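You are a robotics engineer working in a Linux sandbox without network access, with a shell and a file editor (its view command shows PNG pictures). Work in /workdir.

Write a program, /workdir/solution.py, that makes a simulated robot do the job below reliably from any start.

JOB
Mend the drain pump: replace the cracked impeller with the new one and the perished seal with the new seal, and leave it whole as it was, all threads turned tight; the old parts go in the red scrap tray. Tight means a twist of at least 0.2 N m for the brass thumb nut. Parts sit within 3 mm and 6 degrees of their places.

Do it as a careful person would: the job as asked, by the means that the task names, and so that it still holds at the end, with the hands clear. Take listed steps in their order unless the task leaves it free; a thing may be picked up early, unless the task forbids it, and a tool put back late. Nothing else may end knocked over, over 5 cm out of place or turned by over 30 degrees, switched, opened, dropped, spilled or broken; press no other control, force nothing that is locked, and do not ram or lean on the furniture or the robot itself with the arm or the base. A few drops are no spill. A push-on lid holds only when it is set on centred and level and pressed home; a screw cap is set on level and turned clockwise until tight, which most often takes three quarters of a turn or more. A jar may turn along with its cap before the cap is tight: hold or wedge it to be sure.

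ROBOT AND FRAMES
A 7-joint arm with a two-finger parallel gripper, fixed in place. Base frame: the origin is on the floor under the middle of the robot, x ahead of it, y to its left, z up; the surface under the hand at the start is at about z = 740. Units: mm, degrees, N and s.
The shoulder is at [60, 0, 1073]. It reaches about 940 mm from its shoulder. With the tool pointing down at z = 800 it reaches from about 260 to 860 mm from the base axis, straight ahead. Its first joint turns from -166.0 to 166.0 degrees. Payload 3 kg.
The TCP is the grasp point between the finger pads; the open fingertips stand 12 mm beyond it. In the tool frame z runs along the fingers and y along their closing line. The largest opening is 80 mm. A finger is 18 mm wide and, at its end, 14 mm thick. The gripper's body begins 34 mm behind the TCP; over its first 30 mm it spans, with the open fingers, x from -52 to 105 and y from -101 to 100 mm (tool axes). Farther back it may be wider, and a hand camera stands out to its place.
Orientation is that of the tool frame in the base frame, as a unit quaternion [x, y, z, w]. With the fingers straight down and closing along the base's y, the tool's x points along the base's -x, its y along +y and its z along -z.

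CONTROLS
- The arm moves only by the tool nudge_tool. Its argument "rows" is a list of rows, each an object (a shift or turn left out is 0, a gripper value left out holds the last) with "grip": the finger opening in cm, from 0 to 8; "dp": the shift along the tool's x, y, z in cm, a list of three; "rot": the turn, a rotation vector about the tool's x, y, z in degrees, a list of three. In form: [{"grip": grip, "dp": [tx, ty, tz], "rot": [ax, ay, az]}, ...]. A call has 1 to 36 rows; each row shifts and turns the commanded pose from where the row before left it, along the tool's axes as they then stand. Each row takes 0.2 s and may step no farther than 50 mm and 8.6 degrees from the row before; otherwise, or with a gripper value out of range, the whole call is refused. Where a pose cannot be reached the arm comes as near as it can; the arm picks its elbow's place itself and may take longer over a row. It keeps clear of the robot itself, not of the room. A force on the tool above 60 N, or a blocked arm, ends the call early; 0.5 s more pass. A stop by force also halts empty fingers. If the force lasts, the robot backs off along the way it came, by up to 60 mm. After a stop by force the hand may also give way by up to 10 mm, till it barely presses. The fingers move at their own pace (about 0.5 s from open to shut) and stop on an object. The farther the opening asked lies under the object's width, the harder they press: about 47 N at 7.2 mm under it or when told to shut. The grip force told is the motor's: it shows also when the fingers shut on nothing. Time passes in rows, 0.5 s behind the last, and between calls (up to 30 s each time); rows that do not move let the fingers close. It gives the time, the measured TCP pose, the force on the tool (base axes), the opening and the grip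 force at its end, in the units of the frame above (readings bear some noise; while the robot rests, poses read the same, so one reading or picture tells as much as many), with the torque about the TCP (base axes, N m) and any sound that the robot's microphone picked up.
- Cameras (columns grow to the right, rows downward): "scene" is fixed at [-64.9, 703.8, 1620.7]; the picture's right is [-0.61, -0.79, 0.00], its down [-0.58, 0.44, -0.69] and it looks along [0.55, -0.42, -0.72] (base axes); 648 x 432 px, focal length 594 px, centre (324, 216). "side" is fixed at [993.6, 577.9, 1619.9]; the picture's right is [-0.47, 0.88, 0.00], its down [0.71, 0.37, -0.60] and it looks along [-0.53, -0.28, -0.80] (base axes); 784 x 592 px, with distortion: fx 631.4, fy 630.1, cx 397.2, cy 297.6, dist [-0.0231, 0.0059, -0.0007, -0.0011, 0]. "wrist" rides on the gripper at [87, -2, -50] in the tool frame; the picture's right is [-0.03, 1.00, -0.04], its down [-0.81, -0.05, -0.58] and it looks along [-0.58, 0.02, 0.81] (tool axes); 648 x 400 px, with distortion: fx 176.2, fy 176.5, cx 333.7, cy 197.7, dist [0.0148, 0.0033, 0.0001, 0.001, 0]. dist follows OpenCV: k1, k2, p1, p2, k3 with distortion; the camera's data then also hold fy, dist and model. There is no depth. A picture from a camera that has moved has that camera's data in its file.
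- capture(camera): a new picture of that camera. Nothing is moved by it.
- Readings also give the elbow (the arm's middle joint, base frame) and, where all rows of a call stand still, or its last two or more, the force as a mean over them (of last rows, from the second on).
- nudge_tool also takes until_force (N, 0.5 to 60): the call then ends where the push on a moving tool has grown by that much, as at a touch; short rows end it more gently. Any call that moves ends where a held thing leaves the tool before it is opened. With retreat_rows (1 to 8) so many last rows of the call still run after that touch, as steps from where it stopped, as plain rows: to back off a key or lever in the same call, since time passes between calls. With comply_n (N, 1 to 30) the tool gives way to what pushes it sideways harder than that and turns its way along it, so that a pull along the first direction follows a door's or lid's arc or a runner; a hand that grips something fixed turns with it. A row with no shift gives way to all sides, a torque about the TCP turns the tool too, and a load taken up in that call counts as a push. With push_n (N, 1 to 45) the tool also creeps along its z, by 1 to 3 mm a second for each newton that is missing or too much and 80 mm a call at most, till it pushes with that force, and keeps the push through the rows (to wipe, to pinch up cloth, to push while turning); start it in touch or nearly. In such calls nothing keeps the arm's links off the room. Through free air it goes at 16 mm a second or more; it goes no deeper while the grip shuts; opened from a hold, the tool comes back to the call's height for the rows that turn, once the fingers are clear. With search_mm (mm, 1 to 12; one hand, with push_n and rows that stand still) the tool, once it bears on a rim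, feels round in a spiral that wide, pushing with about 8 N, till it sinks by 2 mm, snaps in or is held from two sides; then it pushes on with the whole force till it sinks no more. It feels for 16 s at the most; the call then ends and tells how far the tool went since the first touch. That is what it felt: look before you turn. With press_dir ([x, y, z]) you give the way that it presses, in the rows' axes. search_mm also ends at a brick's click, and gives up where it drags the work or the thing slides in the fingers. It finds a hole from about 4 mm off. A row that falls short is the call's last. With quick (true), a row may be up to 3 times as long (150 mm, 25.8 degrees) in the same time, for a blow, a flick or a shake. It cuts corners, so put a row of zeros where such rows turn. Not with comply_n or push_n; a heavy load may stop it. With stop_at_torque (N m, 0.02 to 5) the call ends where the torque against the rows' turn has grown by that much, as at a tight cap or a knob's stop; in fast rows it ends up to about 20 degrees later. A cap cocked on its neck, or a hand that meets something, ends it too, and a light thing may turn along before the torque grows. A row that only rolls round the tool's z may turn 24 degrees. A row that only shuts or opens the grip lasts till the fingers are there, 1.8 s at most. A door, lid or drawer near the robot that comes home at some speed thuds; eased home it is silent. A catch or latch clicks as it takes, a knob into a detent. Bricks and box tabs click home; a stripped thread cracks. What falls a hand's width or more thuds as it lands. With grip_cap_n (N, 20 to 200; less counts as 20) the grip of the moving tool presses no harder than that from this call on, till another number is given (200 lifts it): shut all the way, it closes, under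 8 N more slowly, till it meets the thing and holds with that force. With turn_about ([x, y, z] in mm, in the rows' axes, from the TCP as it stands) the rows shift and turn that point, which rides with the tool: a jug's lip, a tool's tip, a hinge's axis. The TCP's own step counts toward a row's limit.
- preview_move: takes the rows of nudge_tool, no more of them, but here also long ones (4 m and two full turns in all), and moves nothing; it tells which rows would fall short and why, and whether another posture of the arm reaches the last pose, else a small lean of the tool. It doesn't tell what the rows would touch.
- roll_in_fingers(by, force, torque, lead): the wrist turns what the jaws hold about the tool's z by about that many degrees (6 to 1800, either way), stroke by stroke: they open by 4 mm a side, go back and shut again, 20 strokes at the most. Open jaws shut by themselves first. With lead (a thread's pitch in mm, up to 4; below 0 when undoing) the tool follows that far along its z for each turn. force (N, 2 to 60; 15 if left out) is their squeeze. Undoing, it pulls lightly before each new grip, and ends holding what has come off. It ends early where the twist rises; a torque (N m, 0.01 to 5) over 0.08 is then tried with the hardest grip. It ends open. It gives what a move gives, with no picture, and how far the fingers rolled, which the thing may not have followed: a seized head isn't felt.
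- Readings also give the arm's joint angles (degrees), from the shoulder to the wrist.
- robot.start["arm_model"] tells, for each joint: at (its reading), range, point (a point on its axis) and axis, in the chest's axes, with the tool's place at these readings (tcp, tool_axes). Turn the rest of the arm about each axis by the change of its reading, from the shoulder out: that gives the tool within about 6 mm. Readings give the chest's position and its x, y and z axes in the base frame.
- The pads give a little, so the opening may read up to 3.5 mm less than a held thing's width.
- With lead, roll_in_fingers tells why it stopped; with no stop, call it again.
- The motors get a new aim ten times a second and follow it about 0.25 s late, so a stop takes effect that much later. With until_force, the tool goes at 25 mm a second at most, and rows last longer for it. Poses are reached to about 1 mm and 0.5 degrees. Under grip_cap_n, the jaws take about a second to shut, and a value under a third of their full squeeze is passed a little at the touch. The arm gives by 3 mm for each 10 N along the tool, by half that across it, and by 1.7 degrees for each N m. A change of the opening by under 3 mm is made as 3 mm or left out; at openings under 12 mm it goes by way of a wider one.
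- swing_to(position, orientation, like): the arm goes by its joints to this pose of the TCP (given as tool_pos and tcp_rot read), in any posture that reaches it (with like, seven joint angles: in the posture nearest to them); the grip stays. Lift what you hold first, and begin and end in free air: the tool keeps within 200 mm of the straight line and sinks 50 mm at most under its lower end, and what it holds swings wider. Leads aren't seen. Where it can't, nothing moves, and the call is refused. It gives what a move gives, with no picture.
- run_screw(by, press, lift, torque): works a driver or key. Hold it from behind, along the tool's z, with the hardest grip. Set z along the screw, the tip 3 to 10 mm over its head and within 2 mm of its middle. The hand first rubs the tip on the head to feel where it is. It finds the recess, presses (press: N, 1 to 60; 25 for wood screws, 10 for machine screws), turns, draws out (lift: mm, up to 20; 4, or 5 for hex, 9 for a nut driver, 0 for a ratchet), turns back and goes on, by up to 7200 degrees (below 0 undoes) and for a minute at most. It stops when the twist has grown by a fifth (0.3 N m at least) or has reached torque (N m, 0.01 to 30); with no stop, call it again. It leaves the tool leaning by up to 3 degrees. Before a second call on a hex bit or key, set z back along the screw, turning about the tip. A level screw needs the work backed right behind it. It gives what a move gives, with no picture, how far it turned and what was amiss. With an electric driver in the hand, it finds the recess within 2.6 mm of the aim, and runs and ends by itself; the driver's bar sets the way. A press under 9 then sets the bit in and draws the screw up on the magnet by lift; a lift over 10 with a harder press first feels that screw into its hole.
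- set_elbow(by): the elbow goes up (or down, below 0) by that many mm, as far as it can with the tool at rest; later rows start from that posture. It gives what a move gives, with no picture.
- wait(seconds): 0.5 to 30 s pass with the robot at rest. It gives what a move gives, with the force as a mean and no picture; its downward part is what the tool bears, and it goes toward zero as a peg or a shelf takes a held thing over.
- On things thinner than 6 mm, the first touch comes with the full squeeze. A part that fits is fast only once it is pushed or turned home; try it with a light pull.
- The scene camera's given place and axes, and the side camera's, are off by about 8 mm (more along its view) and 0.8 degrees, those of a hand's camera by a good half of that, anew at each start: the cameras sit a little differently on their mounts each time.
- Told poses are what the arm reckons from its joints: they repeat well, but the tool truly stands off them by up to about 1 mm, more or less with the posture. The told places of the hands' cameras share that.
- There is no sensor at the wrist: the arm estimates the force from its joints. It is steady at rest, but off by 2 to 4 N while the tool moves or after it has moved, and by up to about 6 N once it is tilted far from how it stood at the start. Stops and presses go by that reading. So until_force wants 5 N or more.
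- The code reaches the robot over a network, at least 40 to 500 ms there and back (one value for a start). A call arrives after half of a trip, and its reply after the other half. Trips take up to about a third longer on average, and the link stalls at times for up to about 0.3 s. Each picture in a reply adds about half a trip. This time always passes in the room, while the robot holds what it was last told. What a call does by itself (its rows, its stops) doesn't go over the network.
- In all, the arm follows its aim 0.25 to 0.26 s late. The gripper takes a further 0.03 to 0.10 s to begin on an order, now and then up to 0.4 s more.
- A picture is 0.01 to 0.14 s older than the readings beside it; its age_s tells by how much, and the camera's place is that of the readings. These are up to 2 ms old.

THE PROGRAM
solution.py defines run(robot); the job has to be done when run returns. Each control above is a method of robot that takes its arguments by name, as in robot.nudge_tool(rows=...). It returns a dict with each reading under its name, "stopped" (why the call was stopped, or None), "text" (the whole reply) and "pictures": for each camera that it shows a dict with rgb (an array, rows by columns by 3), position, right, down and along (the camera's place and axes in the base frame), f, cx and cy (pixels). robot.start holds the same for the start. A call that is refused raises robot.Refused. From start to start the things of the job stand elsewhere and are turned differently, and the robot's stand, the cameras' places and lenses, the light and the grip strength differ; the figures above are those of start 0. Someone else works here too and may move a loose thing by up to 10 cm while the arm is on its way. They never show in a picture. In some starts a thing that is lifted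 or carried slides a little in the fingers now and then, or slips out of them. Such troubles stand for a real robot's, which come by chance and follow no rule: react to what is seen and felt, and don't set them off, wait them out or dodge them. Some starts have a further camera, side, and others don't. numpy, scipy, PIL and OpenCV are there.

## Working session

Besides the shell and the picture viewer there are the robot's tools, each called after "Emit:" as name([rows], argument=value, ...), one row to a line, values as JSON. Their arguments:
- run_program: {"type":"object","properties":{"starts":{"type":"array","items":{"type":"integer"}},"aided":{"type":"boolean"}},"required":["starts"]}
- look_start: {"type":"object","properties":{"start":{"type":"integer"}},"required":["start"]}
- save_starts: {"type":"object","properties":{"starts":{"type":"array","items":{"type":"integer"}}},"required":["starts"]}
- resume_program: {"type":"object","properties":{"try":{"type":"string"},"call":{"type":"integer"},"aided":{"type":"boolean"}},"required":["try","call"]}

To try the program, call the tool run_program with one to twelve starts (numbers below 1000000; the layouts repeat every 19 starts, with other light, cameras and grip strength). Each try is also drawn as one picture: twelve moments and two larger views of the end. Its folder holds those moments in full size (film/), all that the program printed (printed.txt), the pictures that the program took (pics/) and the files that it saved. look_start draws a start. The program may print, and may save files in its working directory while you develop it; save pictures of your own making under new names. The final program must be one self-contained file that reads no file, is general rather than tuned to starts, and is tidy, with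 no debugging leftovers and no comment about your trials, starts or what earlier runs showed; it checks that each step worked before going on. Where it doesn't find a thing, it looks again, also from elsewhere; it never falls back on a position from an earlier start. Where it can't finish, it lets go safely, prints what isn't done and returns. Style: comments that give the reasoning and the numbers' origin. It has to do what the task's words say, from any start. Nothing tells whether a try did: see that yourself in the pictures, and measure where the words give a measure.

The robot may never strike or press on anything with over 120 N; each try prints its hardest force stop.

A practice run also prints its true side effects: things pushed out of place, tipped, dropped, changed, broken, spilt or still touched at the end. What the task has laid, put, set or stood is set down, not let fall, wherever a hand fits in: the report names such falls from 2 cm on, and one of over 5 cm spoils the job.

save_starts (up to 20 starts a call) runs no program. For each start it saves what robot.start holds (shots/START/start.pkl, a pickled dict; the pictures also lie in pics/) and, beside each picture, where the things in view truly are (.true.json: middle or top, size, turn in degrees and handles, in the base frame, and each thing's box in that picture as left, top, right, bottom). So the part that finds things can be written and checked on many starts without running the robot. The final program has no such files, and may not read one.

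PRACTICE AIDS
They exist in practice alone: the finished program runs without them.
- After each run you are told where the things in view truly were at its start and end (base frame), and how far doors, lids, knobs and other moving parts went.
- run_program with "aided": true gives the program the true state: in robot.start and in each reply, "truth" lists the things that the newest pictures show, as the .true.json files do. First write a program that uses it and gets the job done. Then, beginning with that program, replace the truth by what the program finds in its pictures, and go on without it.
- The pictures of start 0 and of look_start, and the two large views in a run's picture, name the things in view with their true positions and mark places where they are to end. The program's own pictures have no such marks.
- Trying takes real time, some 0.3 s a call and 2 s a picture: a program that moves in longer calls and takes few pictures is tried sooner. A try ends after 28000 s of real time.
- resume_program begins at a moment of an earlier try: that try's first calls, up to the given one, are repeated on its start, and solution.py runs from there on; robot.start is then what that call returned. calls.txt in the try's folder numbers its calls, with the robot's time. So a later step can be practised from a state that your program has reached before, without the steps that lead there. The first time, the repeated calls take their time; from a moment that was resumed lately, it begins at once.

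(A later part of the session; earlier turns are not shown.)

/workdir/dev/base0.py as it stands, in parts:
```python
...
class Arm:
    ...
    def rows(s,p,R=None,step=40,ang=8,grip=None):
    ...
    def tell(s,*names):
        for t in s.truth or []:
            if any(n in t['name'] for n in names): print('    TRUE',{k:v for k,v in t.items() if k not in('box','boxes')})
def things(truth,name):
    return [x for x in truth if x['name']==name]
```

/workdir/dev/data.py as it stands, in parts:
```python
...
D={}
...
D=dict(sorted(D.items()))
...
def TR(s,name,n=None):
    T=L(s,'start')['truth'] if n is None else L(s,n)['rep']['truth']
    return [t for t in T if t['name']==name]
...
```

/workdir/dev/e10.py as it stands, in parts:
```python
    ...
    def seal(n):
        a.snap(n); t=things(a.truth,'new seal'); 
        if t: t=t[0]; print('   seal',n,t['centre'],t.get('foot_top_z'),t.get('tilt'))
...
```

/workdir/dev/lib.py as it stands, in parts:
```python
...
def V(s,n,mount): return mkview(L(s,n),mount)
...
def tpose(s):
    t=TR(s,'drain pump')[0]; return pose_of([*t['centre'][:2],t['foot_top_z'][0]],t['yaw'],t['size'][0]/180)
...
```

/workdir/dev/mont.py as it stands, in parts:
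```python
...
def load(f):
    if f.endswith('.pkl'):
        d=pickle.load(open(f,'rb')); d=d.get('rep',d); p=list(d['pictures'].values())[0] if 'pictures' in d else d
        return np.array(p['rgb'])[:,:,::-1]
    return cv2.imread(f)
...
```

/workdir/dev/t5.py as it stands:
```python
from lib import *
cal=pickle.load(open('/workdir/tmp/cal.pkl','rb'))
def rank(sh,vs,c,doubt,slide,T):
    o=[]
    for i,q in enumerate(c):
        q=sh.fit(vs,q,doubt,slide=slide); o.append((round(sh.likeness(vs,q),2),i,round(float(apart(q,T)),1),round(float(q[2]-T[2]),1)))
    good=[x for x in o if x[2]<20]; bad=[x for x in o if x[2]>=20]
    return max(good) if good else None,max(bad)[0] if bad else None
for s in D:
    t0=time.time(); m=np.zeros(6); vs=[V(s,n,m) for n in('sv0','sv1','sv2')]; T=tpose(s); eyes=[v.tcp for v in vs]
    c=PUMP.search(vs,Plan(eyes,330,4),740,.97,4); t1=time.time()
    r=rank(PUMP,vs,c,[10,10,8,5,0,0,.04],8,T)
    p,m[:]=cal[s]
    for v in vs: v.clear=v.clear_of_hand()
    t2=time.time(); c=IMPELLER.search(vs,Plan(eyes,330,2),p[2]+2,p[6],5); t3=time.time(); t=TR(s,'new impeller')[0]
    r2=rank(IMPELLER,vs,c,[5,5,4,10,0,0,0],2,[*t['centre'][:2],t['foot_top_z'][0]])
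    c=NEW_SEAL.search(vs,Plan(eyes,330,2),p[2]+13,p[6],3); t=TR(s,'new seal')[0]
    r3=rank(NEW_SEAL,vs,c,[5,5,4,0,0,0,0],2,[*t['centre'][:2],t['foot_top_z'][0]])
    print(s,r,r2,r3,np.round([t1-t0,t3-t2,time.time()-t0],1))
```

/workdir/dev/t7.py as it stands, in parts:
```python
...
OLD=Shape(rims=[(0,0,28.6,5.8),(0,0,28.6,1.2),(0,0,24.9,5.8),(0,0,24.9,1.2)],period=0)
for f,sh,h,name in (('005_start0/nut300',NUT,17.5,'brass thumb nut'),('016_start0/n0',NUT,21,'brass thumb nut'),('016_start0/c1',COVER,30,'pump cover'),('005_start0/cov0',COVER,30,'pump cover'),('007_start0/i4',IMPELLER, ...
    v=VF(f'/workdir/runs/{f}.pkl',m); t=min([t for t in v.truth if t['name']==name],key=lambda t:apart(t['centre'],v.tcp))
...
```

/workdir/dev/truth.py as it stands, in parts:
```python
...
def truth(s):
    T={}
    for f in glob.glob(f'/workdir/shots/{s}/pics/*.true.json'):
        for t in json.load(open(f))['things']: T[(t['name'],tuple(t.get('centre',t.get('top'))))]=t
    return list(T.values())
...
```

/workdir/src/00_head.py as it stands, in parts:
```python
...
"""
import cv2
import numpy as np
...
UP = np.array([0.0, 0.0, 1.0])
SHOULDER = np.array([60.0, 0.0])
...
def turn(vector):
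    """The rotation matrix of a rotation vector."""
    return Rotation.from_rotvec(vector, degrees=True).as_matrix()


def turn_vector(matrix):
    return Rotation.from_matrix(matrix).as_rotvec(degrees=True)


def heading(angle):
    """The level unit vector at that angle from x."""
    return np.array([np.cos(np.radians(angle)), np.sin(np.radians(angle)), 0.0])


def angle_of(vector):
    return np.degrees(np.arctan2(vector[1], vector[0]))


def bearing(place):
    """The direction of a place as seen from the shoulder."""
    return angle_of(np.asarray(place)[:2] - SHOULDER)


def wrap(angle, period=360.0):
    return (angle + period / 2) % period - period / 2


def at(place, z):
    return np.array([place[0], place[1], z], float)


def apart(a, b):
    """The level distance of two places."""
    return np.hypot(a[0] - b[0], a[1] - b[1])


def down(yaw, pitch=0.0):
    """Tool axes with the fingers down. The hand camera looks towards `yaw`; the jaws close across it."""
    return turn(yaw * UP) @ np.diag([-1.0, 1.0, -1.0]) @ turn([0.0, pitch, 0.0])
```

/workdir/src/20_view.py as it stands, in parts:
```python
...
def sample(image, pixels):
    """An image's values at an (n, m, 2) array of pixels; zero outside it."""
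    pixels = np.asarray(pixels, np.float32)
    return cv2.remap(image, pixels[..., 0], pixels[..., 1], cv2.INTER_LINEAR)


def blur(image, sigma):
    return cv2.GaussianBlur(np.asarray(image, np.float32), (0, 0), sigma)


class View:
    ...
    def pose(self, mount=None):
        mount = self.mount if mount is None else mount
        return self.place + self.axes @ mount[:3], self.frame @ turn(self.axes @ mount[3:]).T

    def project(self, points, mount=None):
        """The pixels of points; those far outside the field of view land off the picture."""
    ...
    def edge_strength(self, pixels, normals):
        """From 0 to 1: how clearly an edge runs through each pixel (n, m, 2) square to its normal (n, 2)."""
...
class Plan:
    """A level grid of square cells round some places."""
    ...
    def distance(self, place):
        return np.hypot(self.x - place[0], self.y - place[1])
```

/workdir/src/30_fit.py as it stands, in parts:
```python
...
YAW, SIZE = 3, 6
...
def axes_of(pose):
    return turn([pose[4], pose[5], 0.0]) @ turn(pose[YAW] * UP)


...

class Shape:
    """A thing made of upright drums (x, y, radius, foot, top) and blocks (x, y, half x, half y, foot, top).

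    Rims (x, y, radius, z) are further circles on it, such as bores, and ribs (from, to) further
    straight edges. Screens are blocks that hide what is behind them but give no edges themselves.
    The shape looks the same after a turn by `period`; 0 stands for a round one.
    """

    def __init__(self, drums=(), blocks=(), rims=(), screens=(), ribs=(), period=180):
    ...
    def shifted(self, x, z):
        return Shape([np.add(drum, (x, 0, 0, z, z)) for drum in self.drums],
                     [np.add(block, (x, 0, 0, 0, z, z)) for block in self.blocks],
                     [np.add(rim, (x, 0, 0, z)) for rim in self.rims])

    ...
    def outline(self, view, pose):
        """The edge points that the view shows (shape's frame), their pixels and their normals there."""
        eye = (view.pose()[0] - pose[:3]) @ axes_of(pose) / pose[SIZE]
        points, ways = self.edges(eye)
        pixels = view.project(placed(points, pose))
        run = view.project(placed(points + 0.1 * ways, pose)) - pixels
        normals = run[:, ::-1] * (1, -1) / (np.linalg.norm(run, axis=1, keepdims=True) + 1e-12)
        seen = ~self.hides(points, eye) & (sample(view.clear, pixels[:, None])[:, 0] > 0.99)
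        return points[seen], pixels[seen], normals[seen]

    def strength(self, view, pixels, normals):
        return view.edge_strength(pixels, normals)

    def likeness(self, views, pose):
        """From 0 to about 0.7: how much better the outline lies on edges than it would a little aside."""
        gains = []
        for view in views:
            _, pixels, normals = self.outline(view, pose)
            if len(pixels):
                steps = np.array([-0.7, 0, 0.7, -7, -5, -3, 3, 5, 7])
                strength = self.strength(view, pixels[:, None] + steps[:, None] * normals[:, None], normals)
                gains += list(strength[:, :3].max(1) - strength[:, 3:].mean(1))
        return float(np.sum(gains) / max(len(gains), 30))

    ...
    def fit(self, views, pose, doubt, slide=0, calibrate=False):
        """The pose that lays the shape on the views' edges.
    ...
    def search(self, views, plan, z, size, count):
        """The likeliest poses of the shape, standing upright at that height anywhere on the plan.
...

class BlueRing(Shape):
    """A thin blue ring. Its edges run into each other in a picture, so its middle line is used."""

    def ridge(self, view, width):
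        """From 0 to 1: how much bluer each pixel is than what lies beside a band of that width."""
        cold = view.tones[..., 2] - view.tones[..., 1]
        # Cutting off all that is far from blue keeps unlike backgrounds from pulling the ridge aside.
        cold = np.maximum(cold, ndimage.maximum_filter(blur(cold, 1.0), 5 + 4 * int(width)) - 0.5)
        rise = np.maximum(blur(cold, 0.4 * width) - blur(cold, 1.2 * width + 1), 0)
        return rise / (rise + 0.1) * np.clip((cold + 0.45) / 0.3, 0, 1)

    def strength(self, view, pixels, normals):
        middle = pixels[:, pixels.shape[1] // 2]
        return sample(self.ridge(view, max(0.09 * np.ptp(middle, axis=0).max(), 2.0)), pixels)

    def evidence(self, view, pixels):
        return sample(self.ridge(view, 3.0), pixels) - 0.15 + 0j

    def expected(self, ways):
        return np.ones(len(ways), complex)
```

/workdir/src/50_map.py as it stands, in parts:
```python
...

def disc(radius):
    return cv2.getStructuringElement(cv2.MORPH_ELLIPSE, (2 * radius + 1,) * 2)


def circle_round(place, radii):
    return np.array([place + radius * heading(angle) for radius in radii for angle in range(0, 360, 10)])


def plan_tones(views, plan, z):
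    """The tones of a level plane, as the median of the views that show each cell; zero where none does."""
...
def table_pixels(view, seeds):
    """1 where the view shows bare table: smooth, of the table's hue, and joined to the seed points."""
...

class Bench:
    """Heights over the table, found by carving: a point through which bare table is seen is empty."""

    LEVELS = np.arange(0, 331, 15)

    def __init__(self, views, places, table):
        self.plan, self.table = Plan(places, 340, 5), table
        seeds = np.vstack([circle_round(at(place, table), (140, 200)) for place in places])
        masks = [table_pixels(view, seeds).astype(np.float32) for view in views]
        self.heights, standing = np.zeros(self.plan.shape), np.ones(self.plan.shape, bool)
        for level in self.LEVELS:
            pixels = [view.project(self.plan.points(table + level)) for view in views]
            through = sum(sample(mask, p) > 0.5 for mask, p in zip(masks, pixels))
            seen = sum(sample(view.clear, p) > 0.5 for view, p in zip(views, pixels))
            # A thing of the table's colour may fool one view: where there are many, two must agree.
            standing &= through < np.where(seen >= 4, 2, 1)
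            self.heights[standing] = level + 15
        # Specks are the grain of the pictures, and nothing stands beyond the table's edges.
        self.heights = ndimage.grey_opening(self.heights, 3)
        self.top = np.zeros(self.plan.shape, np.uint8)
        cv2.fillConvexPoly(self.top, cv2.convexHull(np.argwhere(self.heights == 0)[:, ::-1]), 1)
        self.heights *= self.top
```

View /workdir/tmp/a.png

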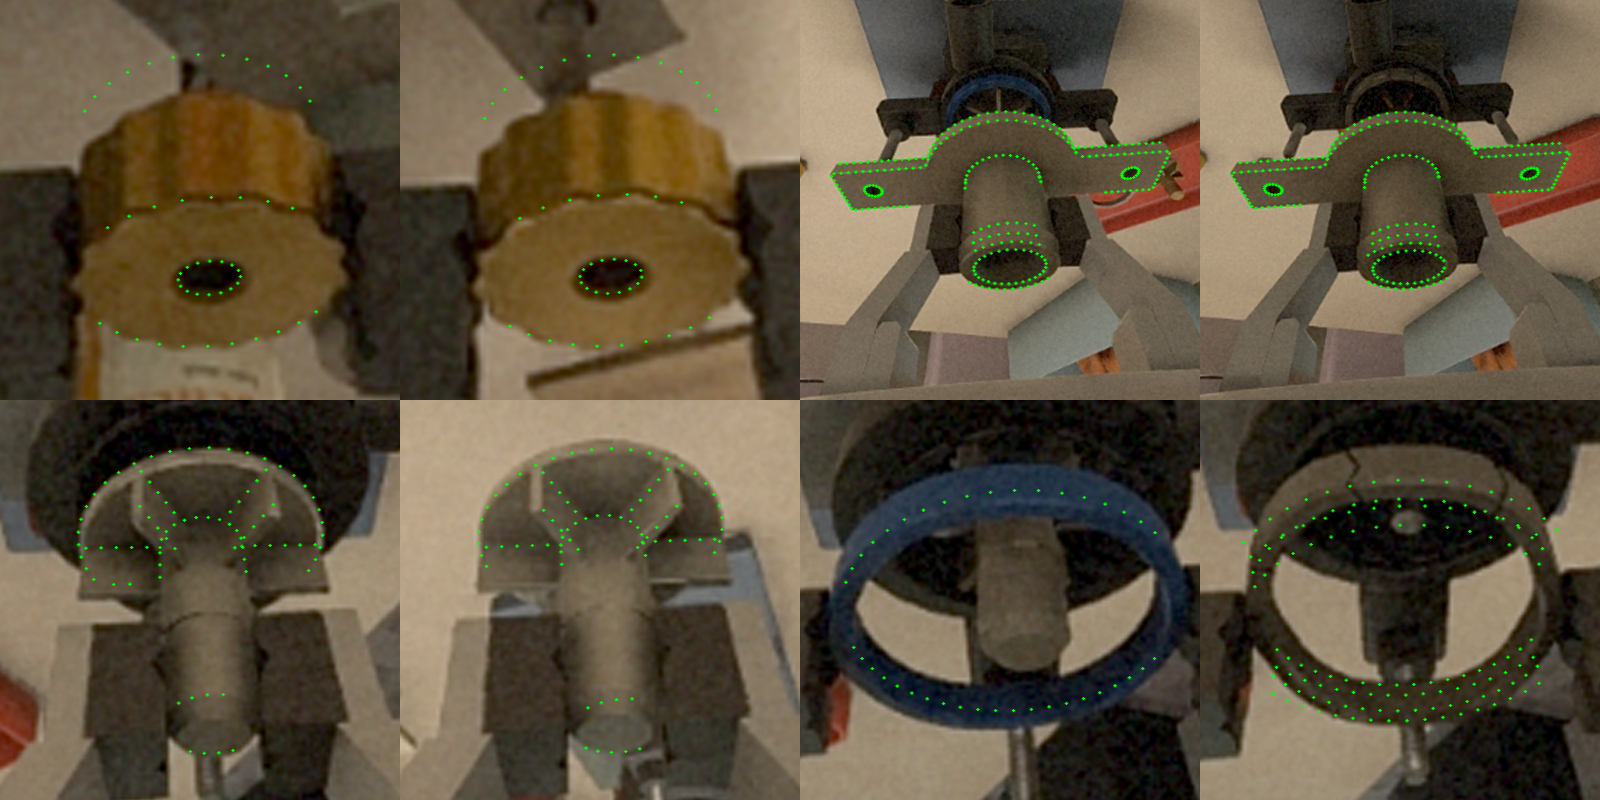

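```bash
cd /workdir && python3 - <<'EOF'
s=open('src/00_head.py').read()
s=s[:s.index('def down(')].rstrip()+'''


class Failed(Exception):
    """A step can't be done."""


class Lost(Failed):
    """The part is no longer in the fingers."""
'''
open('src/00_head.py','w').write(s)

s=open('src/30_fit.py').read()
s=s.replace('''    def strength(self, view, pixels, normals):
        return view.edge_strength(pixels, normals)
''','''    def strength(self, view, pixels, normals):
        return view.edge_strength(pixels, normals)

    def line_width(self, pixels):
        """How many pixels wide the lines of this outline show."""
        return 2.0
''')
s=s.replace("steps = np.array([-0.7, 0, 0.7, -7, -5, -3, 3, 5, 7])","steps = self.line_width(pixels) * np.array([-0.35, 0, 0.35, -3.5, -2.5, -1.5, 1.5, 2.5, 3.5])")
a=s.index('class BlueRing')
s=s[:a]+'''class Ring(Shape):
    """A ring of square section, told by its four rims. Only its outlines count."""

    def hides(self, points, eye):
        rims = np.array(self.rims)
        outer = np.hypot(points[:, 0], points[:, 1]) > rims[:, 2].mean()
        upper = points[:, 2] > rims[:, 3].mean()
        near = (points[:, :2] * (eye - points)[:, :2]).sum(1) > 0
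        return (outer == upper) == near


class BlueRing(Shape):
    """A blue ring, told by its middle line: from afar its edges run into each other."""

    def ridge(self, view, width):
        """From 0 to 1: how much bluer each pixel is than what lies beside a band of that width."""
        cold = view.tones[..., 2] - view.tones[..., 1]
        # Levelling both the blue and the rest keeps shading and backgrounds from pulling the ridge aside.
        bluest = ndimage.maximum_filter(blur(cold, 1.0), 5 + 4 * int(width))
        blue = np.clip((cold - bluest + 0.45) / 0.3, 0, 1) * np.clip((bluest + 0.35) / 0.3, 0, 1)
        return np.maximum(blur(blue, 0.5 * width) - 0.7 * blur(blue, 1.5 * width + 1), 0)

    def line_width(self, pixels):
        return max(0.09 * np.ptp(pixels, axis=0).max(), 2.0)    # the wall is 9 % of the diameter

    def strength(self, view, pixels, normals):
        return sample(self.ridge(view, self.line_width(pixels[:, pixels.shape[1] // 2])), pixels)

    def evidence(self, view, pixels):
        return sample(self.ridge(view, 3.0), pixels) - 0.3 + 0j   # 0.3 is what a wide blue face gives

    def expected(self, ways):
        return np.ones(len(ways), complex)
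'''
open('src/30_fit.py','w').write(s)
EOF
cat > src/35_parts.py <<'EOF'


# The pump's make, measured from pictures, at size 1. All its parts scale together.
STUD = 55.0             # from the pump's axis to either stud
SHOULDER_TOP = 80.0     # the seal lies here, round a low lip; heights are above the pump's foot
COVER_SEAT = 87.0
NUT_SEAT = 93.0
STUD_TOP = 110.0
SPOUT_TOP = 127.0
IMPELLER_SEAT = 70.3
SHAFT_TOP = 88.0
SEAL_HEIGHT = 7.0
THREAD = 7.0            # a nut rises by this much, 1 mm a turn, before it is free

NUT = Shape(drums=[(0, 0, 13.6, 5, 16.8)], rims=[(0, 0, 3.1, 16.8)], period=0)
COVER = Shape(drums=[(0, 0, 33, 0.6, 5.8), (0, 0, 15.8, 5.8, 40), (0, 0, 16.3, 34.6, 37.8)],
              blocks=[(0, 0, 68, 12, 0.6, 5.8)],
              rims=[(0, 0, 11.5, 40), (-STUD, 0, 3.6, 5.8), (STUD, 0, 3.6, 5.8)])
POST = Shape(drums=[(0, 0, 6.7, SHOULDER_TOP, COVER_SEAT), (0, 0, 2.9, COVER_SEAT, 109.2)])
BODY = Shape(drums=[(0, 0, 32, 69.5, SHOULDER_TOP)], screens=[(0, 0, 35, 30, 12, 48)],
             blocks=[(0, 0, 90, 65, 2, 12), (0, 0, 65, 10.1, 70.3, SHOULDER_TOP)])
BODY = BODY + POST.shifted(-STUD, 0) + POST.shifted(STUD, 0)
PUMP = BODY + COVER.shifted(0, COVER_SEAT) + NUT.shifted(-STUD, NUT_SEAT) + NUT.shifted(STUD, NUT_SEAT)
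IMPELLER = Shape(drums=[(0, 0, 7.05, 1.5, 32.5)], rims=[(0, 0, 21, 0.6)], period=60,
                 ribs=[(at(8 * heading(vane), z), at(21 * heading(vane), z))
                       for vane in range(0, 360, 60) for z in (1.4, 9.2)])
SEAL = Ring(rims=[(0, 0, radius, z) for radius in (24.6, 28.9) for z in (0.8, 6.2)], period=0)
BLUE_SEAL = BlueRing(rims=[(0, 0, 26.7, 3.5)], period=0)
EOF
cat > src/10_arm.py <<'EOF'


# ---------------------------------------------------------------------------------------------
# The arm
# ---------------------------------------------------------------------------------------------

def tool_axes(place, yaw, lean=0.0):
    """Fingers down, the hand camera looking towards `yaw`, the jaws closing across that.

    The fingers lean away from the robot by `lean`, or by as much more as it takes to reach the place.
    By the arm's model the wrist lies 207 mm up the tool and 88 mm nearer the robot, and gets
    719 mm from the shoulder (at z = 1073) with the elbow quite straight.
    """
    while lean < 40:
        cos, sin, _ = heading(lean)
        if np.hypot(apart(place, SHOULDER) - 207 * sin - 88 * cos, place[2] + 207 * cos - 88 * sin - 1073) < 712:
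            break
        lean += 0.5
    return turn(lean * heading(bearing(place) - 90)) @ turn(yaw * UP) @ np.diag([-1.0, 1.0, -1.0])


class Arm:
    """Moves the tool to poses in the base frame.

    Rows count from the commanded pose, which the robot doesn't tell. It is kept here as `aim`,
    and a Kalman filter mends it from the readings, since every stop leaves it a little unsure.
    """

    NOISE = np.diag([0.45 ** 2] * 3 + [0.17 ** 2] * 3)      # how far readings stray from the aim
    AFTER_STOP = np.diag([1.5 ** 2] * 3 + [1.0 ** 2] * 3)

    def __init__(self, robot):
        self.robot = robot
        self.read(robot.start if "tool_pos" in robot.start else robot.wait(seconds=0.5))
        self.take_aim()

    def read(self, reply):
        self.reply = reply
        self.tcp = np.array(reply["tool_pos"], float)
        self.axes = Rotation.from_quat(reply["tcp_rot"]).as_matrix()
        self.opening = reply["width"]

    def take_aim(self):
        self.aim, self.aim_axes, self.unsure = self.tcp, self.axes, self.AFTER_STOP
        self.last_aim = self.aim

    def mend_aim(self):
        lever = np.eye(6)
        lever[:3, 3:] = np.cross(np.radians(self.aim - self.last_aim), np.eye(3))
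        unsure = lever @ self.unsure @ lever.T + 0.02 * self.NOISE
        gain = unsure @ np.linalg.inv(unsure + self.NOISE)
        change = gain @ np.r_[self.tcp - self.aim, turn_vector(self.axes @ self.aim_axes.T)]
        self.aim, self.aim_axes = self.aim + change[:3], turn(change[3:]) @ self.aim_axes
        self.last_aim, self.unsure = self.aim, unsure - gain @ unsure

    @property
    def lean(self):
        lean = np.degrees(np.arcsin(self.aim_axes[:, 2] @ heading(bearing(self.aim))))
        return lean if lean > 1 else 0.0

    @property
    def yaw(self):
        """The yaw, counted on through the last joint's range, whose middle lies 45 degrees left of the bearing."""
        upright = turn(-self.lean * heading(bearing(self.aim) - 90)) @ self.aim_axes
        middle = bearing(self.aim) + 45
        return middle + wrap(angle_of(-upright[:, 0]) - middle)

    def row(self, place, rotation):
        """One row, rounded as the robot rounds it, so that the aim stays true."""
        shift, rotation = np.round((place - self.aim) @ self.aim_axes / 10, 2), np.round(rotation, 1)
        self.aim, self.aim_axes = self.aim + self.aim_axes @ shift * 10, self.aim_axes @ turn(rotation)
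        return {"dp": shift.tolist(), "rot": rotation.tolist()}

    def rows_to(self, place, axes=None, step=40.0):
        start = self.aim
        rotation = np.zeros(3) if axes is None else turn_vector(self.aim_axes.T @ axes)
        if abs(rotation[2]) > 8.4 and np.hypot(*rotation[:2]) < 0.6:
            return self.rows_rolling(rotation[2], place - start, step)
        count = int(max(np.ceil(np.linalg.norm(place - start) / step), np.ceil(np.linalg.norm(rotation) / 8.4), 1))
        return [self.row(start + (place - start) * (i + 1) / count, rotation / count) for i in range(count)]

    def rows_rolling(self, angle, shift=0 * UP, step=40.0):
        """Rows that roll the tool clockwise as seen from above; these may turn 24 degrees each."""
        start, count = self.aim, int(max(np.ceil(abs(angle) / 24), np.ceil(np.linalg.norm(shift) / step), 1))
        turned = np.round(np.linspace(0, angle, count + 1), 1)
        return [self.row(start + shift * (i + 1) / count, (turned[i + 1] - turned[i]) * UP) for i in range(count)]

    def rows_to_height(self, z, step=40.0):
        return self.rows_to(at(self.aim, z), step=step)

    def send(self, rows, free=True, **options):
        """Runs the rows and tells why they stopped, if they did. `free`: the tool touches nothing at their end."""
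        for first in range(0, len(rows), 36):
            self.read(self.robot.nudge_tool(rows=rows[first:first + 36], **options))
            stop = self.reply["stopped"]
            if stop and "row's line" in stop:       # a touch; all guarded moves here are upright
                self.aim = at(self.aim, self.tcp[2])
                self.unsure = self.unsure + np.diag([0, 0, 1.0, 0, 0, 0])
            elif stop:
                self.take_aim()
            if stop:
                return stop
        if free:
            self.mend_aim()
        return None

    def jaws(self, opening):
        self.send([jaw_row(opening), {}], free=False)


def jaw_row(opening):
    return {"grip": round(float(np.clip(opening, 0, 80)) / 10, 2)}
EOF
python3 - <<'EOF'
s=open('/workdir/src/50_map.py').read()
s=s[:s.index('class Bench')]+'''def patches(plan, mask):
    """Each patch of a mask as the rectangle round it: (middle, length, width, yaw of its length, share filled)."""
    found = []
    for contour in cv2.findContours(mask.astype(np.uint8), cv2.RETR_EXTERNAL, cv2.CHAIN_APPROX_SIMPLE)[0]:
        middle, (a, b), angle = cv2.minAreaRect(contour)
        found.append(Patch(plan.corner + plan.step * np.array(middle), plan.step * max(a, b), plan.step * min(a, b),
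                           angle + (90 if a < b else 0), cv2.contourArea(contour) / max(a * b, 1)))
    return found


def inside(patch, x, y, margin):
    cos, sin, _ = heading(patch.yaw)
    x, y = x - patch.middle[0], y - patch.middle[1]
    return (abs(x * cos + y * sin) < patch.length / 2 + margin) & (abs(y * cos - x * sin) < patch.width / 2 + margin)


def find_tray(views, plan, table):
    """The red rectangle of about 170 x 120 mm, or None."""
    tones = plan_tones(views, plan, table + TRAY_RIM - 6)
    # The tray's red is at least twice its green, tables and wood stay far below; orange has less blue.
    red = (tones[..., 1] > 0.58) & (tones[..., 2] > -0.45 - 0.8 * tones[..., 1])
    red = cv2.morphologyEx(cv2.morphologyEx(red.astype(np.uint8), cv2.MORPH_CLOSE, disc(1)), cv2.MORPH_OPEN, disc(3))
    trays = [p for p in patches(plan, red) if 135 < p.length < 215 and 92 < p.width < 155 and p.filled > 0.8]
    return max(trays, key=lambda p: p.filled, default=None)


def find_board(views, seal, table):
    """The wooden board of about 200 x 130 mm under the new seal, or None."""
    plan = Plan([seal], 220, 3)
    hue = blur(plan_tones(views, plan, table + BOARD_TOP), 1.0)[..., 1:]
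    wood = np.linalg.norm(hue - np.median(plan.read(hue, circle_round(seal, (38, 44))), 0), axis=2) < 0.085
    wood = cv2.morphologyEx((wood | (plan.distance(seal) < 38)).astype(np.uint8), cv2.MORPH_OPEN, disc(2))
    boards = [p for p in patches(plan, wood) if 160 < p.length < 240 and 100 < p.width < 165 and inside(p, *seal[:2], 0)]
    return boards[0] if boards else None


class Bench:
    """A plan of the table. Pictures from above tell heights poorly, so whatever isn't known counts as tall."""

    # The hand's outline in tool axes: the fingers' carriage, and the camera on its bracket.
    HAND = np.array([(x, y, 0) for x in np.linspace(-52, 112, 13) for y in np.linspace(-101, 101, 17)
                     if abs(y) < 52 or -40 < x < 35])

    def __init__(self, views, places, table, pump_shape, pump):
        self.plan, self.table = Plan(places, 340, 5), table
        seeds = np.vstack([circle_round(at(place, table), (140, 200)) for place in places])
        points = self.plan.points(table)
        bare, seen = 0, 0
        for view in views:
            pixels = view.project(points)
            hidden = pump_shape.hides(local(points.reshape(-1, 3), pump), local(view.pose()[0], pump))
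            shown = (sample(view.clear, pixels) > 0.99) & ~ndimage.binary_dilation(hidden.reshape(self.plan.shape), iterations=2)
            bare, seen = bare + shown * (sample(table_pixels(view, seeds), pixels) > 0), seen + shown
        # A thing hides its foot from all views and the table behind it from some, and may fool one by its colour.
        self.bare = (bare > 0) & (bare > 0.3 * seen)
        wide = cv2.morphologyEx(self.bare.astype(np.uint8), cv2.MORPH_OPEN, disc(5))
        top = np.zeros(self.plan.shape, np.uint8)
        if wide.any():
            cv2.fillConvexPoly(top, cv2.convexHull(np.argwhere(wide)[:, ::-1]), 1)
        self.top = cv2.erode(top, disc(2)) > 0
        self.heights = np.where(self.top & ~self.bare, TALL, 0.0)

    def name(self, cells, rim, height):
        """Gives a known thing's cells their height; `rim` are the cells that it may have hidden too."""
        self.heights[rim & (self.heights == TALL)] = 0
        self.heights[cells] = np.maximum(self.heights[cells], height)

    def drop_specks(self):
        """Slivers under 15 mm wide are shadows and seams, not things."""
        tall = self.heights == TALL
        self.heights[tall & ~ndimage.binary_opening(tall, np.ones((3, 3)))] = 0

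    def room(self, height, parts=()):
        """For each cell, the distance to the nearest thing that stands higher than that over the table."""
        taken = self.heights > height
        for part in parts:
            if part.pose[2] + part.height - self.table > height:
                taken = taken | (self.plan.distance(part.pose) < part.radius)
        if not taken.any():
            return np.full(self.plan.shape, 1e3)
        return self.plan.step * (ndimage.distance_transform_edt(~taken) - ndimage.distance_transform_edt(taken))

    def clearances(self, place, yaws):
        """The gap beside the hand, whose body begins 34 mm over the TCP, at each of these yaws."""
        room = self.room(place[2] + 30 - self.table)
        return np.array([self.plan.read(room, place + (self.HAND - 34 * UP) @ tool_axes(place, yaw).T).min()
                         for yaw in yaws])
'''
s=s.replace('''def disc(radius)''','''TALL = 300.0            # a big bottle
TRAY_RIM, TRAY_FLOOR, BOARD_TOP, RAIL_TOP = 26.0, 4.0, 6.0, 12.0

Patch = namedtuple("Patch", "middle length width yaw filled")


def disc(radius)''',1)
open('/workdir/src/50_map.py','w').write(s)
s=open('/workdir/src/00_head.py').read().replace('import cv2','from collections import namedtuple\n\nimport cv2');open('/workdir/src/00_head.py','w').write(s)
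s=open('/workdir/src/30_fit.py').read().replace('''class Shape:''','''def local(points, pose):
    return (points - pose[:3]) @ axes_of(pose) / pose[SIZE]


class Shape:''',1).replace("eye = (view.pose()[0] - pose[:3]) @ axes_of(pose) / pose[SIZE]","eye = local(view.pose()[0], pose)");open('/workdir/src/30_fit.py','w').write(s)
EOF
sed -i 's/NEW_SEAL/BLUE_SEAL/g; s/^OLD=.*/OLD=SEAL/' dev/t5.py dev/t7.py
cat > dev/t6.py <<'EOF'
from lib import *
cal=pickle.load(open('/workdir/tmp/cal.pkl','rb')); ims=[]
for s in D:
    p,m=cal[s]; vs=[V(s,n,m) for n in('sv0','sv1','sv2')]; T=pickle.load(open(D[s]+'/truth.pkl','rb'))
    tr=find_tray(vs,Plan([v.tcp for v in vs],400,3),p[2]); t=TR(s,'pump scrap')[0]; ts=TR(s,'new seal')[0]
    c=BLUE_SEAL.search(vs,Plan([v.tcp for v in vs],330,2),p[2]+12,p[6],3); c=[BLUE_SEAL.fit(vs,q,[5,5,4,0,0,0,0],slide=2) for q in c]; l=np.array([BLUE_SEAL.likeness(vs,q) for q in c]); q=c[l.argmax()]
    bd=find_board(vs,q[:3],p[2]); v=V(s,'s1',m); tp=np.r_[ts['centre'][:2],ts['foot_top_z'][0]+p[2]-tpose(s)[2]]
    q1=BLUE_SEAL.fit([v],q,[3,3,3,0,0,0,0],slide=4); q2=SEAL.fit([v],q1,[3,3,3,0,0,0,0])
    print(s,tr and np.r_[tr.middle-t['top'][:2],tr.length-t['size'][1],tr.width-t['size'][0],wrap(tr.yaw-t['yaw']-90,180)].round(),bd and np.r_[bd.length,bd.width,wrap(bd.yaw-ts['yaw']-90,180)].round(),l,(q1[:3]-tp).round(1),(q2[:3]-tp).round(1),round(BLUE_SEAL.likeness([v],q1),2),round(SEAL.likeness([v],q2),2))
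EOF
python3 dev/t6.py;python3 dev/t7.py | tail -10
```

```text
0 [-0. -2. 10.  9. -1.] [190. 125.  -0.] [0.41 0.08 0.06] [-0.4  0.3  1. ] [-0.5  0.3  0.6] 0.25 0.26
1 [-1.  0.  7.  9. -0.] [210. 130.  -0.] [0.17 0.4  0.09] [0.1 0.5 1. ] [0.1 0.4 1.1] 0.27 0.21
2 [ 2. -2.  6. 11. -1.] [206. 125.  -0.] [0.37 0.01 0.07] [-0.3  0.2  0.8] [-0.2  0.   0.5] 0.28 0.21
3 [ 1.  0.  5. 10. -1.] [211. 132.  -0.] [0.36 0.16 0.06] [-0.8 -0.2  0.6] [-1.  -0.4  0.6] 0.26 0.38
4 [-0. -5.  4. 15. -0.] [197. 133.   0.] [0.42 0.1  0.13] [-0.7 -1.4  1.3] [-1.1 -1.4  1.6] 0.26 0.37
5 [ 1. -2.  4. 12.  0.] [205. 120.  -0.] [0.46 0.12 0.03] [-0.9 -0.8  0.5] [-1.1 -0.9  0.6] 0.28 0.21
6 None [195. 141.  -1.] [0.41 0.14 0.11] [-0.6  0.4 -0.5] [-0.5  0.4 -0.7] 0.37 0.15
7 [-0. -2.  3. 15. -1.] [192. 125.  -0.] [0.42 0.12 0.14] [-1.1 -0.7  0.4] [-1.2 -0.9  0.1] 0.25 0.34
8 [ 1. -3.  8. 14. -1.] [185. 135.  -1.] [0.47 0.1  0.04] [ 0.5 -1.2  0.4] [ 0.6 -1.3  0.2] 0.27 0.17
9 [ 1. -3.  5. 13.  1.] [198. 126.   1.] [0.46 0.13 0.13] [-0.5 -0.3  1.6] [-0.5 -0.3  1.2] 0.27 0.26
10 [ 1. -4.  5. 15. -0.] [197. 135.   0.] [0.46 0.12 0.08] [-0.5 -0.1  1.3] [-0.5 -0.2  1.3] 0.25 0.15
11 [ 0. -1.  3. 12.  0.] [205. 120.   0.] [0.45 0.09 0.06] [-0.1 -0.2  2.2] [-0.1 -0.2  2.2] 0.28 0.11
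12 [ 1. -4.  5. 15. -1.] [199. 139.  -0.] [0.39 0.08 0.06] [ 0.2 -0.1  0.8] [-0.1  0.1  0.8] 0.31 0.4
13 [ 1. -0.  7. 12. -0.] [199. 136.  -0.] [0.37 0.12 0.02] [0.3 0.7 1.1] [-0.2  0.4  1.5] 0.25 0.2
14 [ 0. -2.  5. 11.  1.] [197. 132.   0.] [0.42 0.13 0.06] [ 0.2 -0.1  0.9] [ 0.2 -0.3  1. ] 0.3 0.26
15 [ 1. -4.  5. 13.  0.] [213. 133.   0.] [0.4  0.13 0.05] [ 0.1 -0.3  1.9] [-0.1 -0.5  2.1] 0.29 0.23
16 [-0. -1. 10.  8. -1.] [197. 136.  -0.] [0.41 0.18 0.04] [ 0.3 -0.1  1.5] [ 0.3 -0.1  1.5] 0.24 0.12
17 [ 1. -4.  6. 16. -0.] [191. 124.  -0.] [0.44 0.14 0.13] [-0.8  0.1  1.5] [-1.2 -0.1  1.8] 0.26 0.28
18 [-2. -4.  7. 23. -0.] [210. 131.   0.] [0.14 0.38] [-0.5 -0.6 -0.3] [-0.8 -0.8 -0.3] 0.26 0.28
008_start0/s3 [-0.43 -0.89 -0.32  0.    2.3   1.43] true [ 0.2 -0.5 -0.8] 0 0.33 body [441.38 398.31 -73.  ] 0.36
007_start0/v5 [-0.62  1.1   0.95  0.   -1.69  0.72] true [ 0.3 -0.6 -1.2] 2 0.27 body [442.58 399.12 -73.03] 0.41
015_start0/a0 [441.52 398.56 -73.08] 0.31 [2.23 1.97 1.24 0.   0.95 2.86] 0.2
015_start0/a45 [441.67 398.38 -73.02] 0.37 [2.12 0.84 2.17 0.   0.65 2.67] 0.21
016_start0/a0 [441.53 398.38 -73.08] 0.31 [2.09 1.91 1.28 0.   0.78 2.87] 0.22
016_start0/a45 [441.8  398.33 -72.99] 0.35 [ 0.02  0.69  1.24  0.    1.7  -0.75] 0.21
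016_start0/a-90 [440.98 398.64 -72.97] 0.37 [-0.1   0.41  1.12  0.    2.17  2.48] 0.26
016_start0/a90 [441.46 398.69 -72.98] 0.36 [ 0.12  0.12  1.18  0.    1.46 -1.12] 0.22
016_start0/b [441.63 398.24 -72.98] 0.39 [ 0.3   0.4   0.85  0.    1.6  -0.85] 0.31
015_start0/b [441.87 398.97 -72.97] 0.41 [1.6  1.75 1.67 0.   1.38 3.14] 0.28
```

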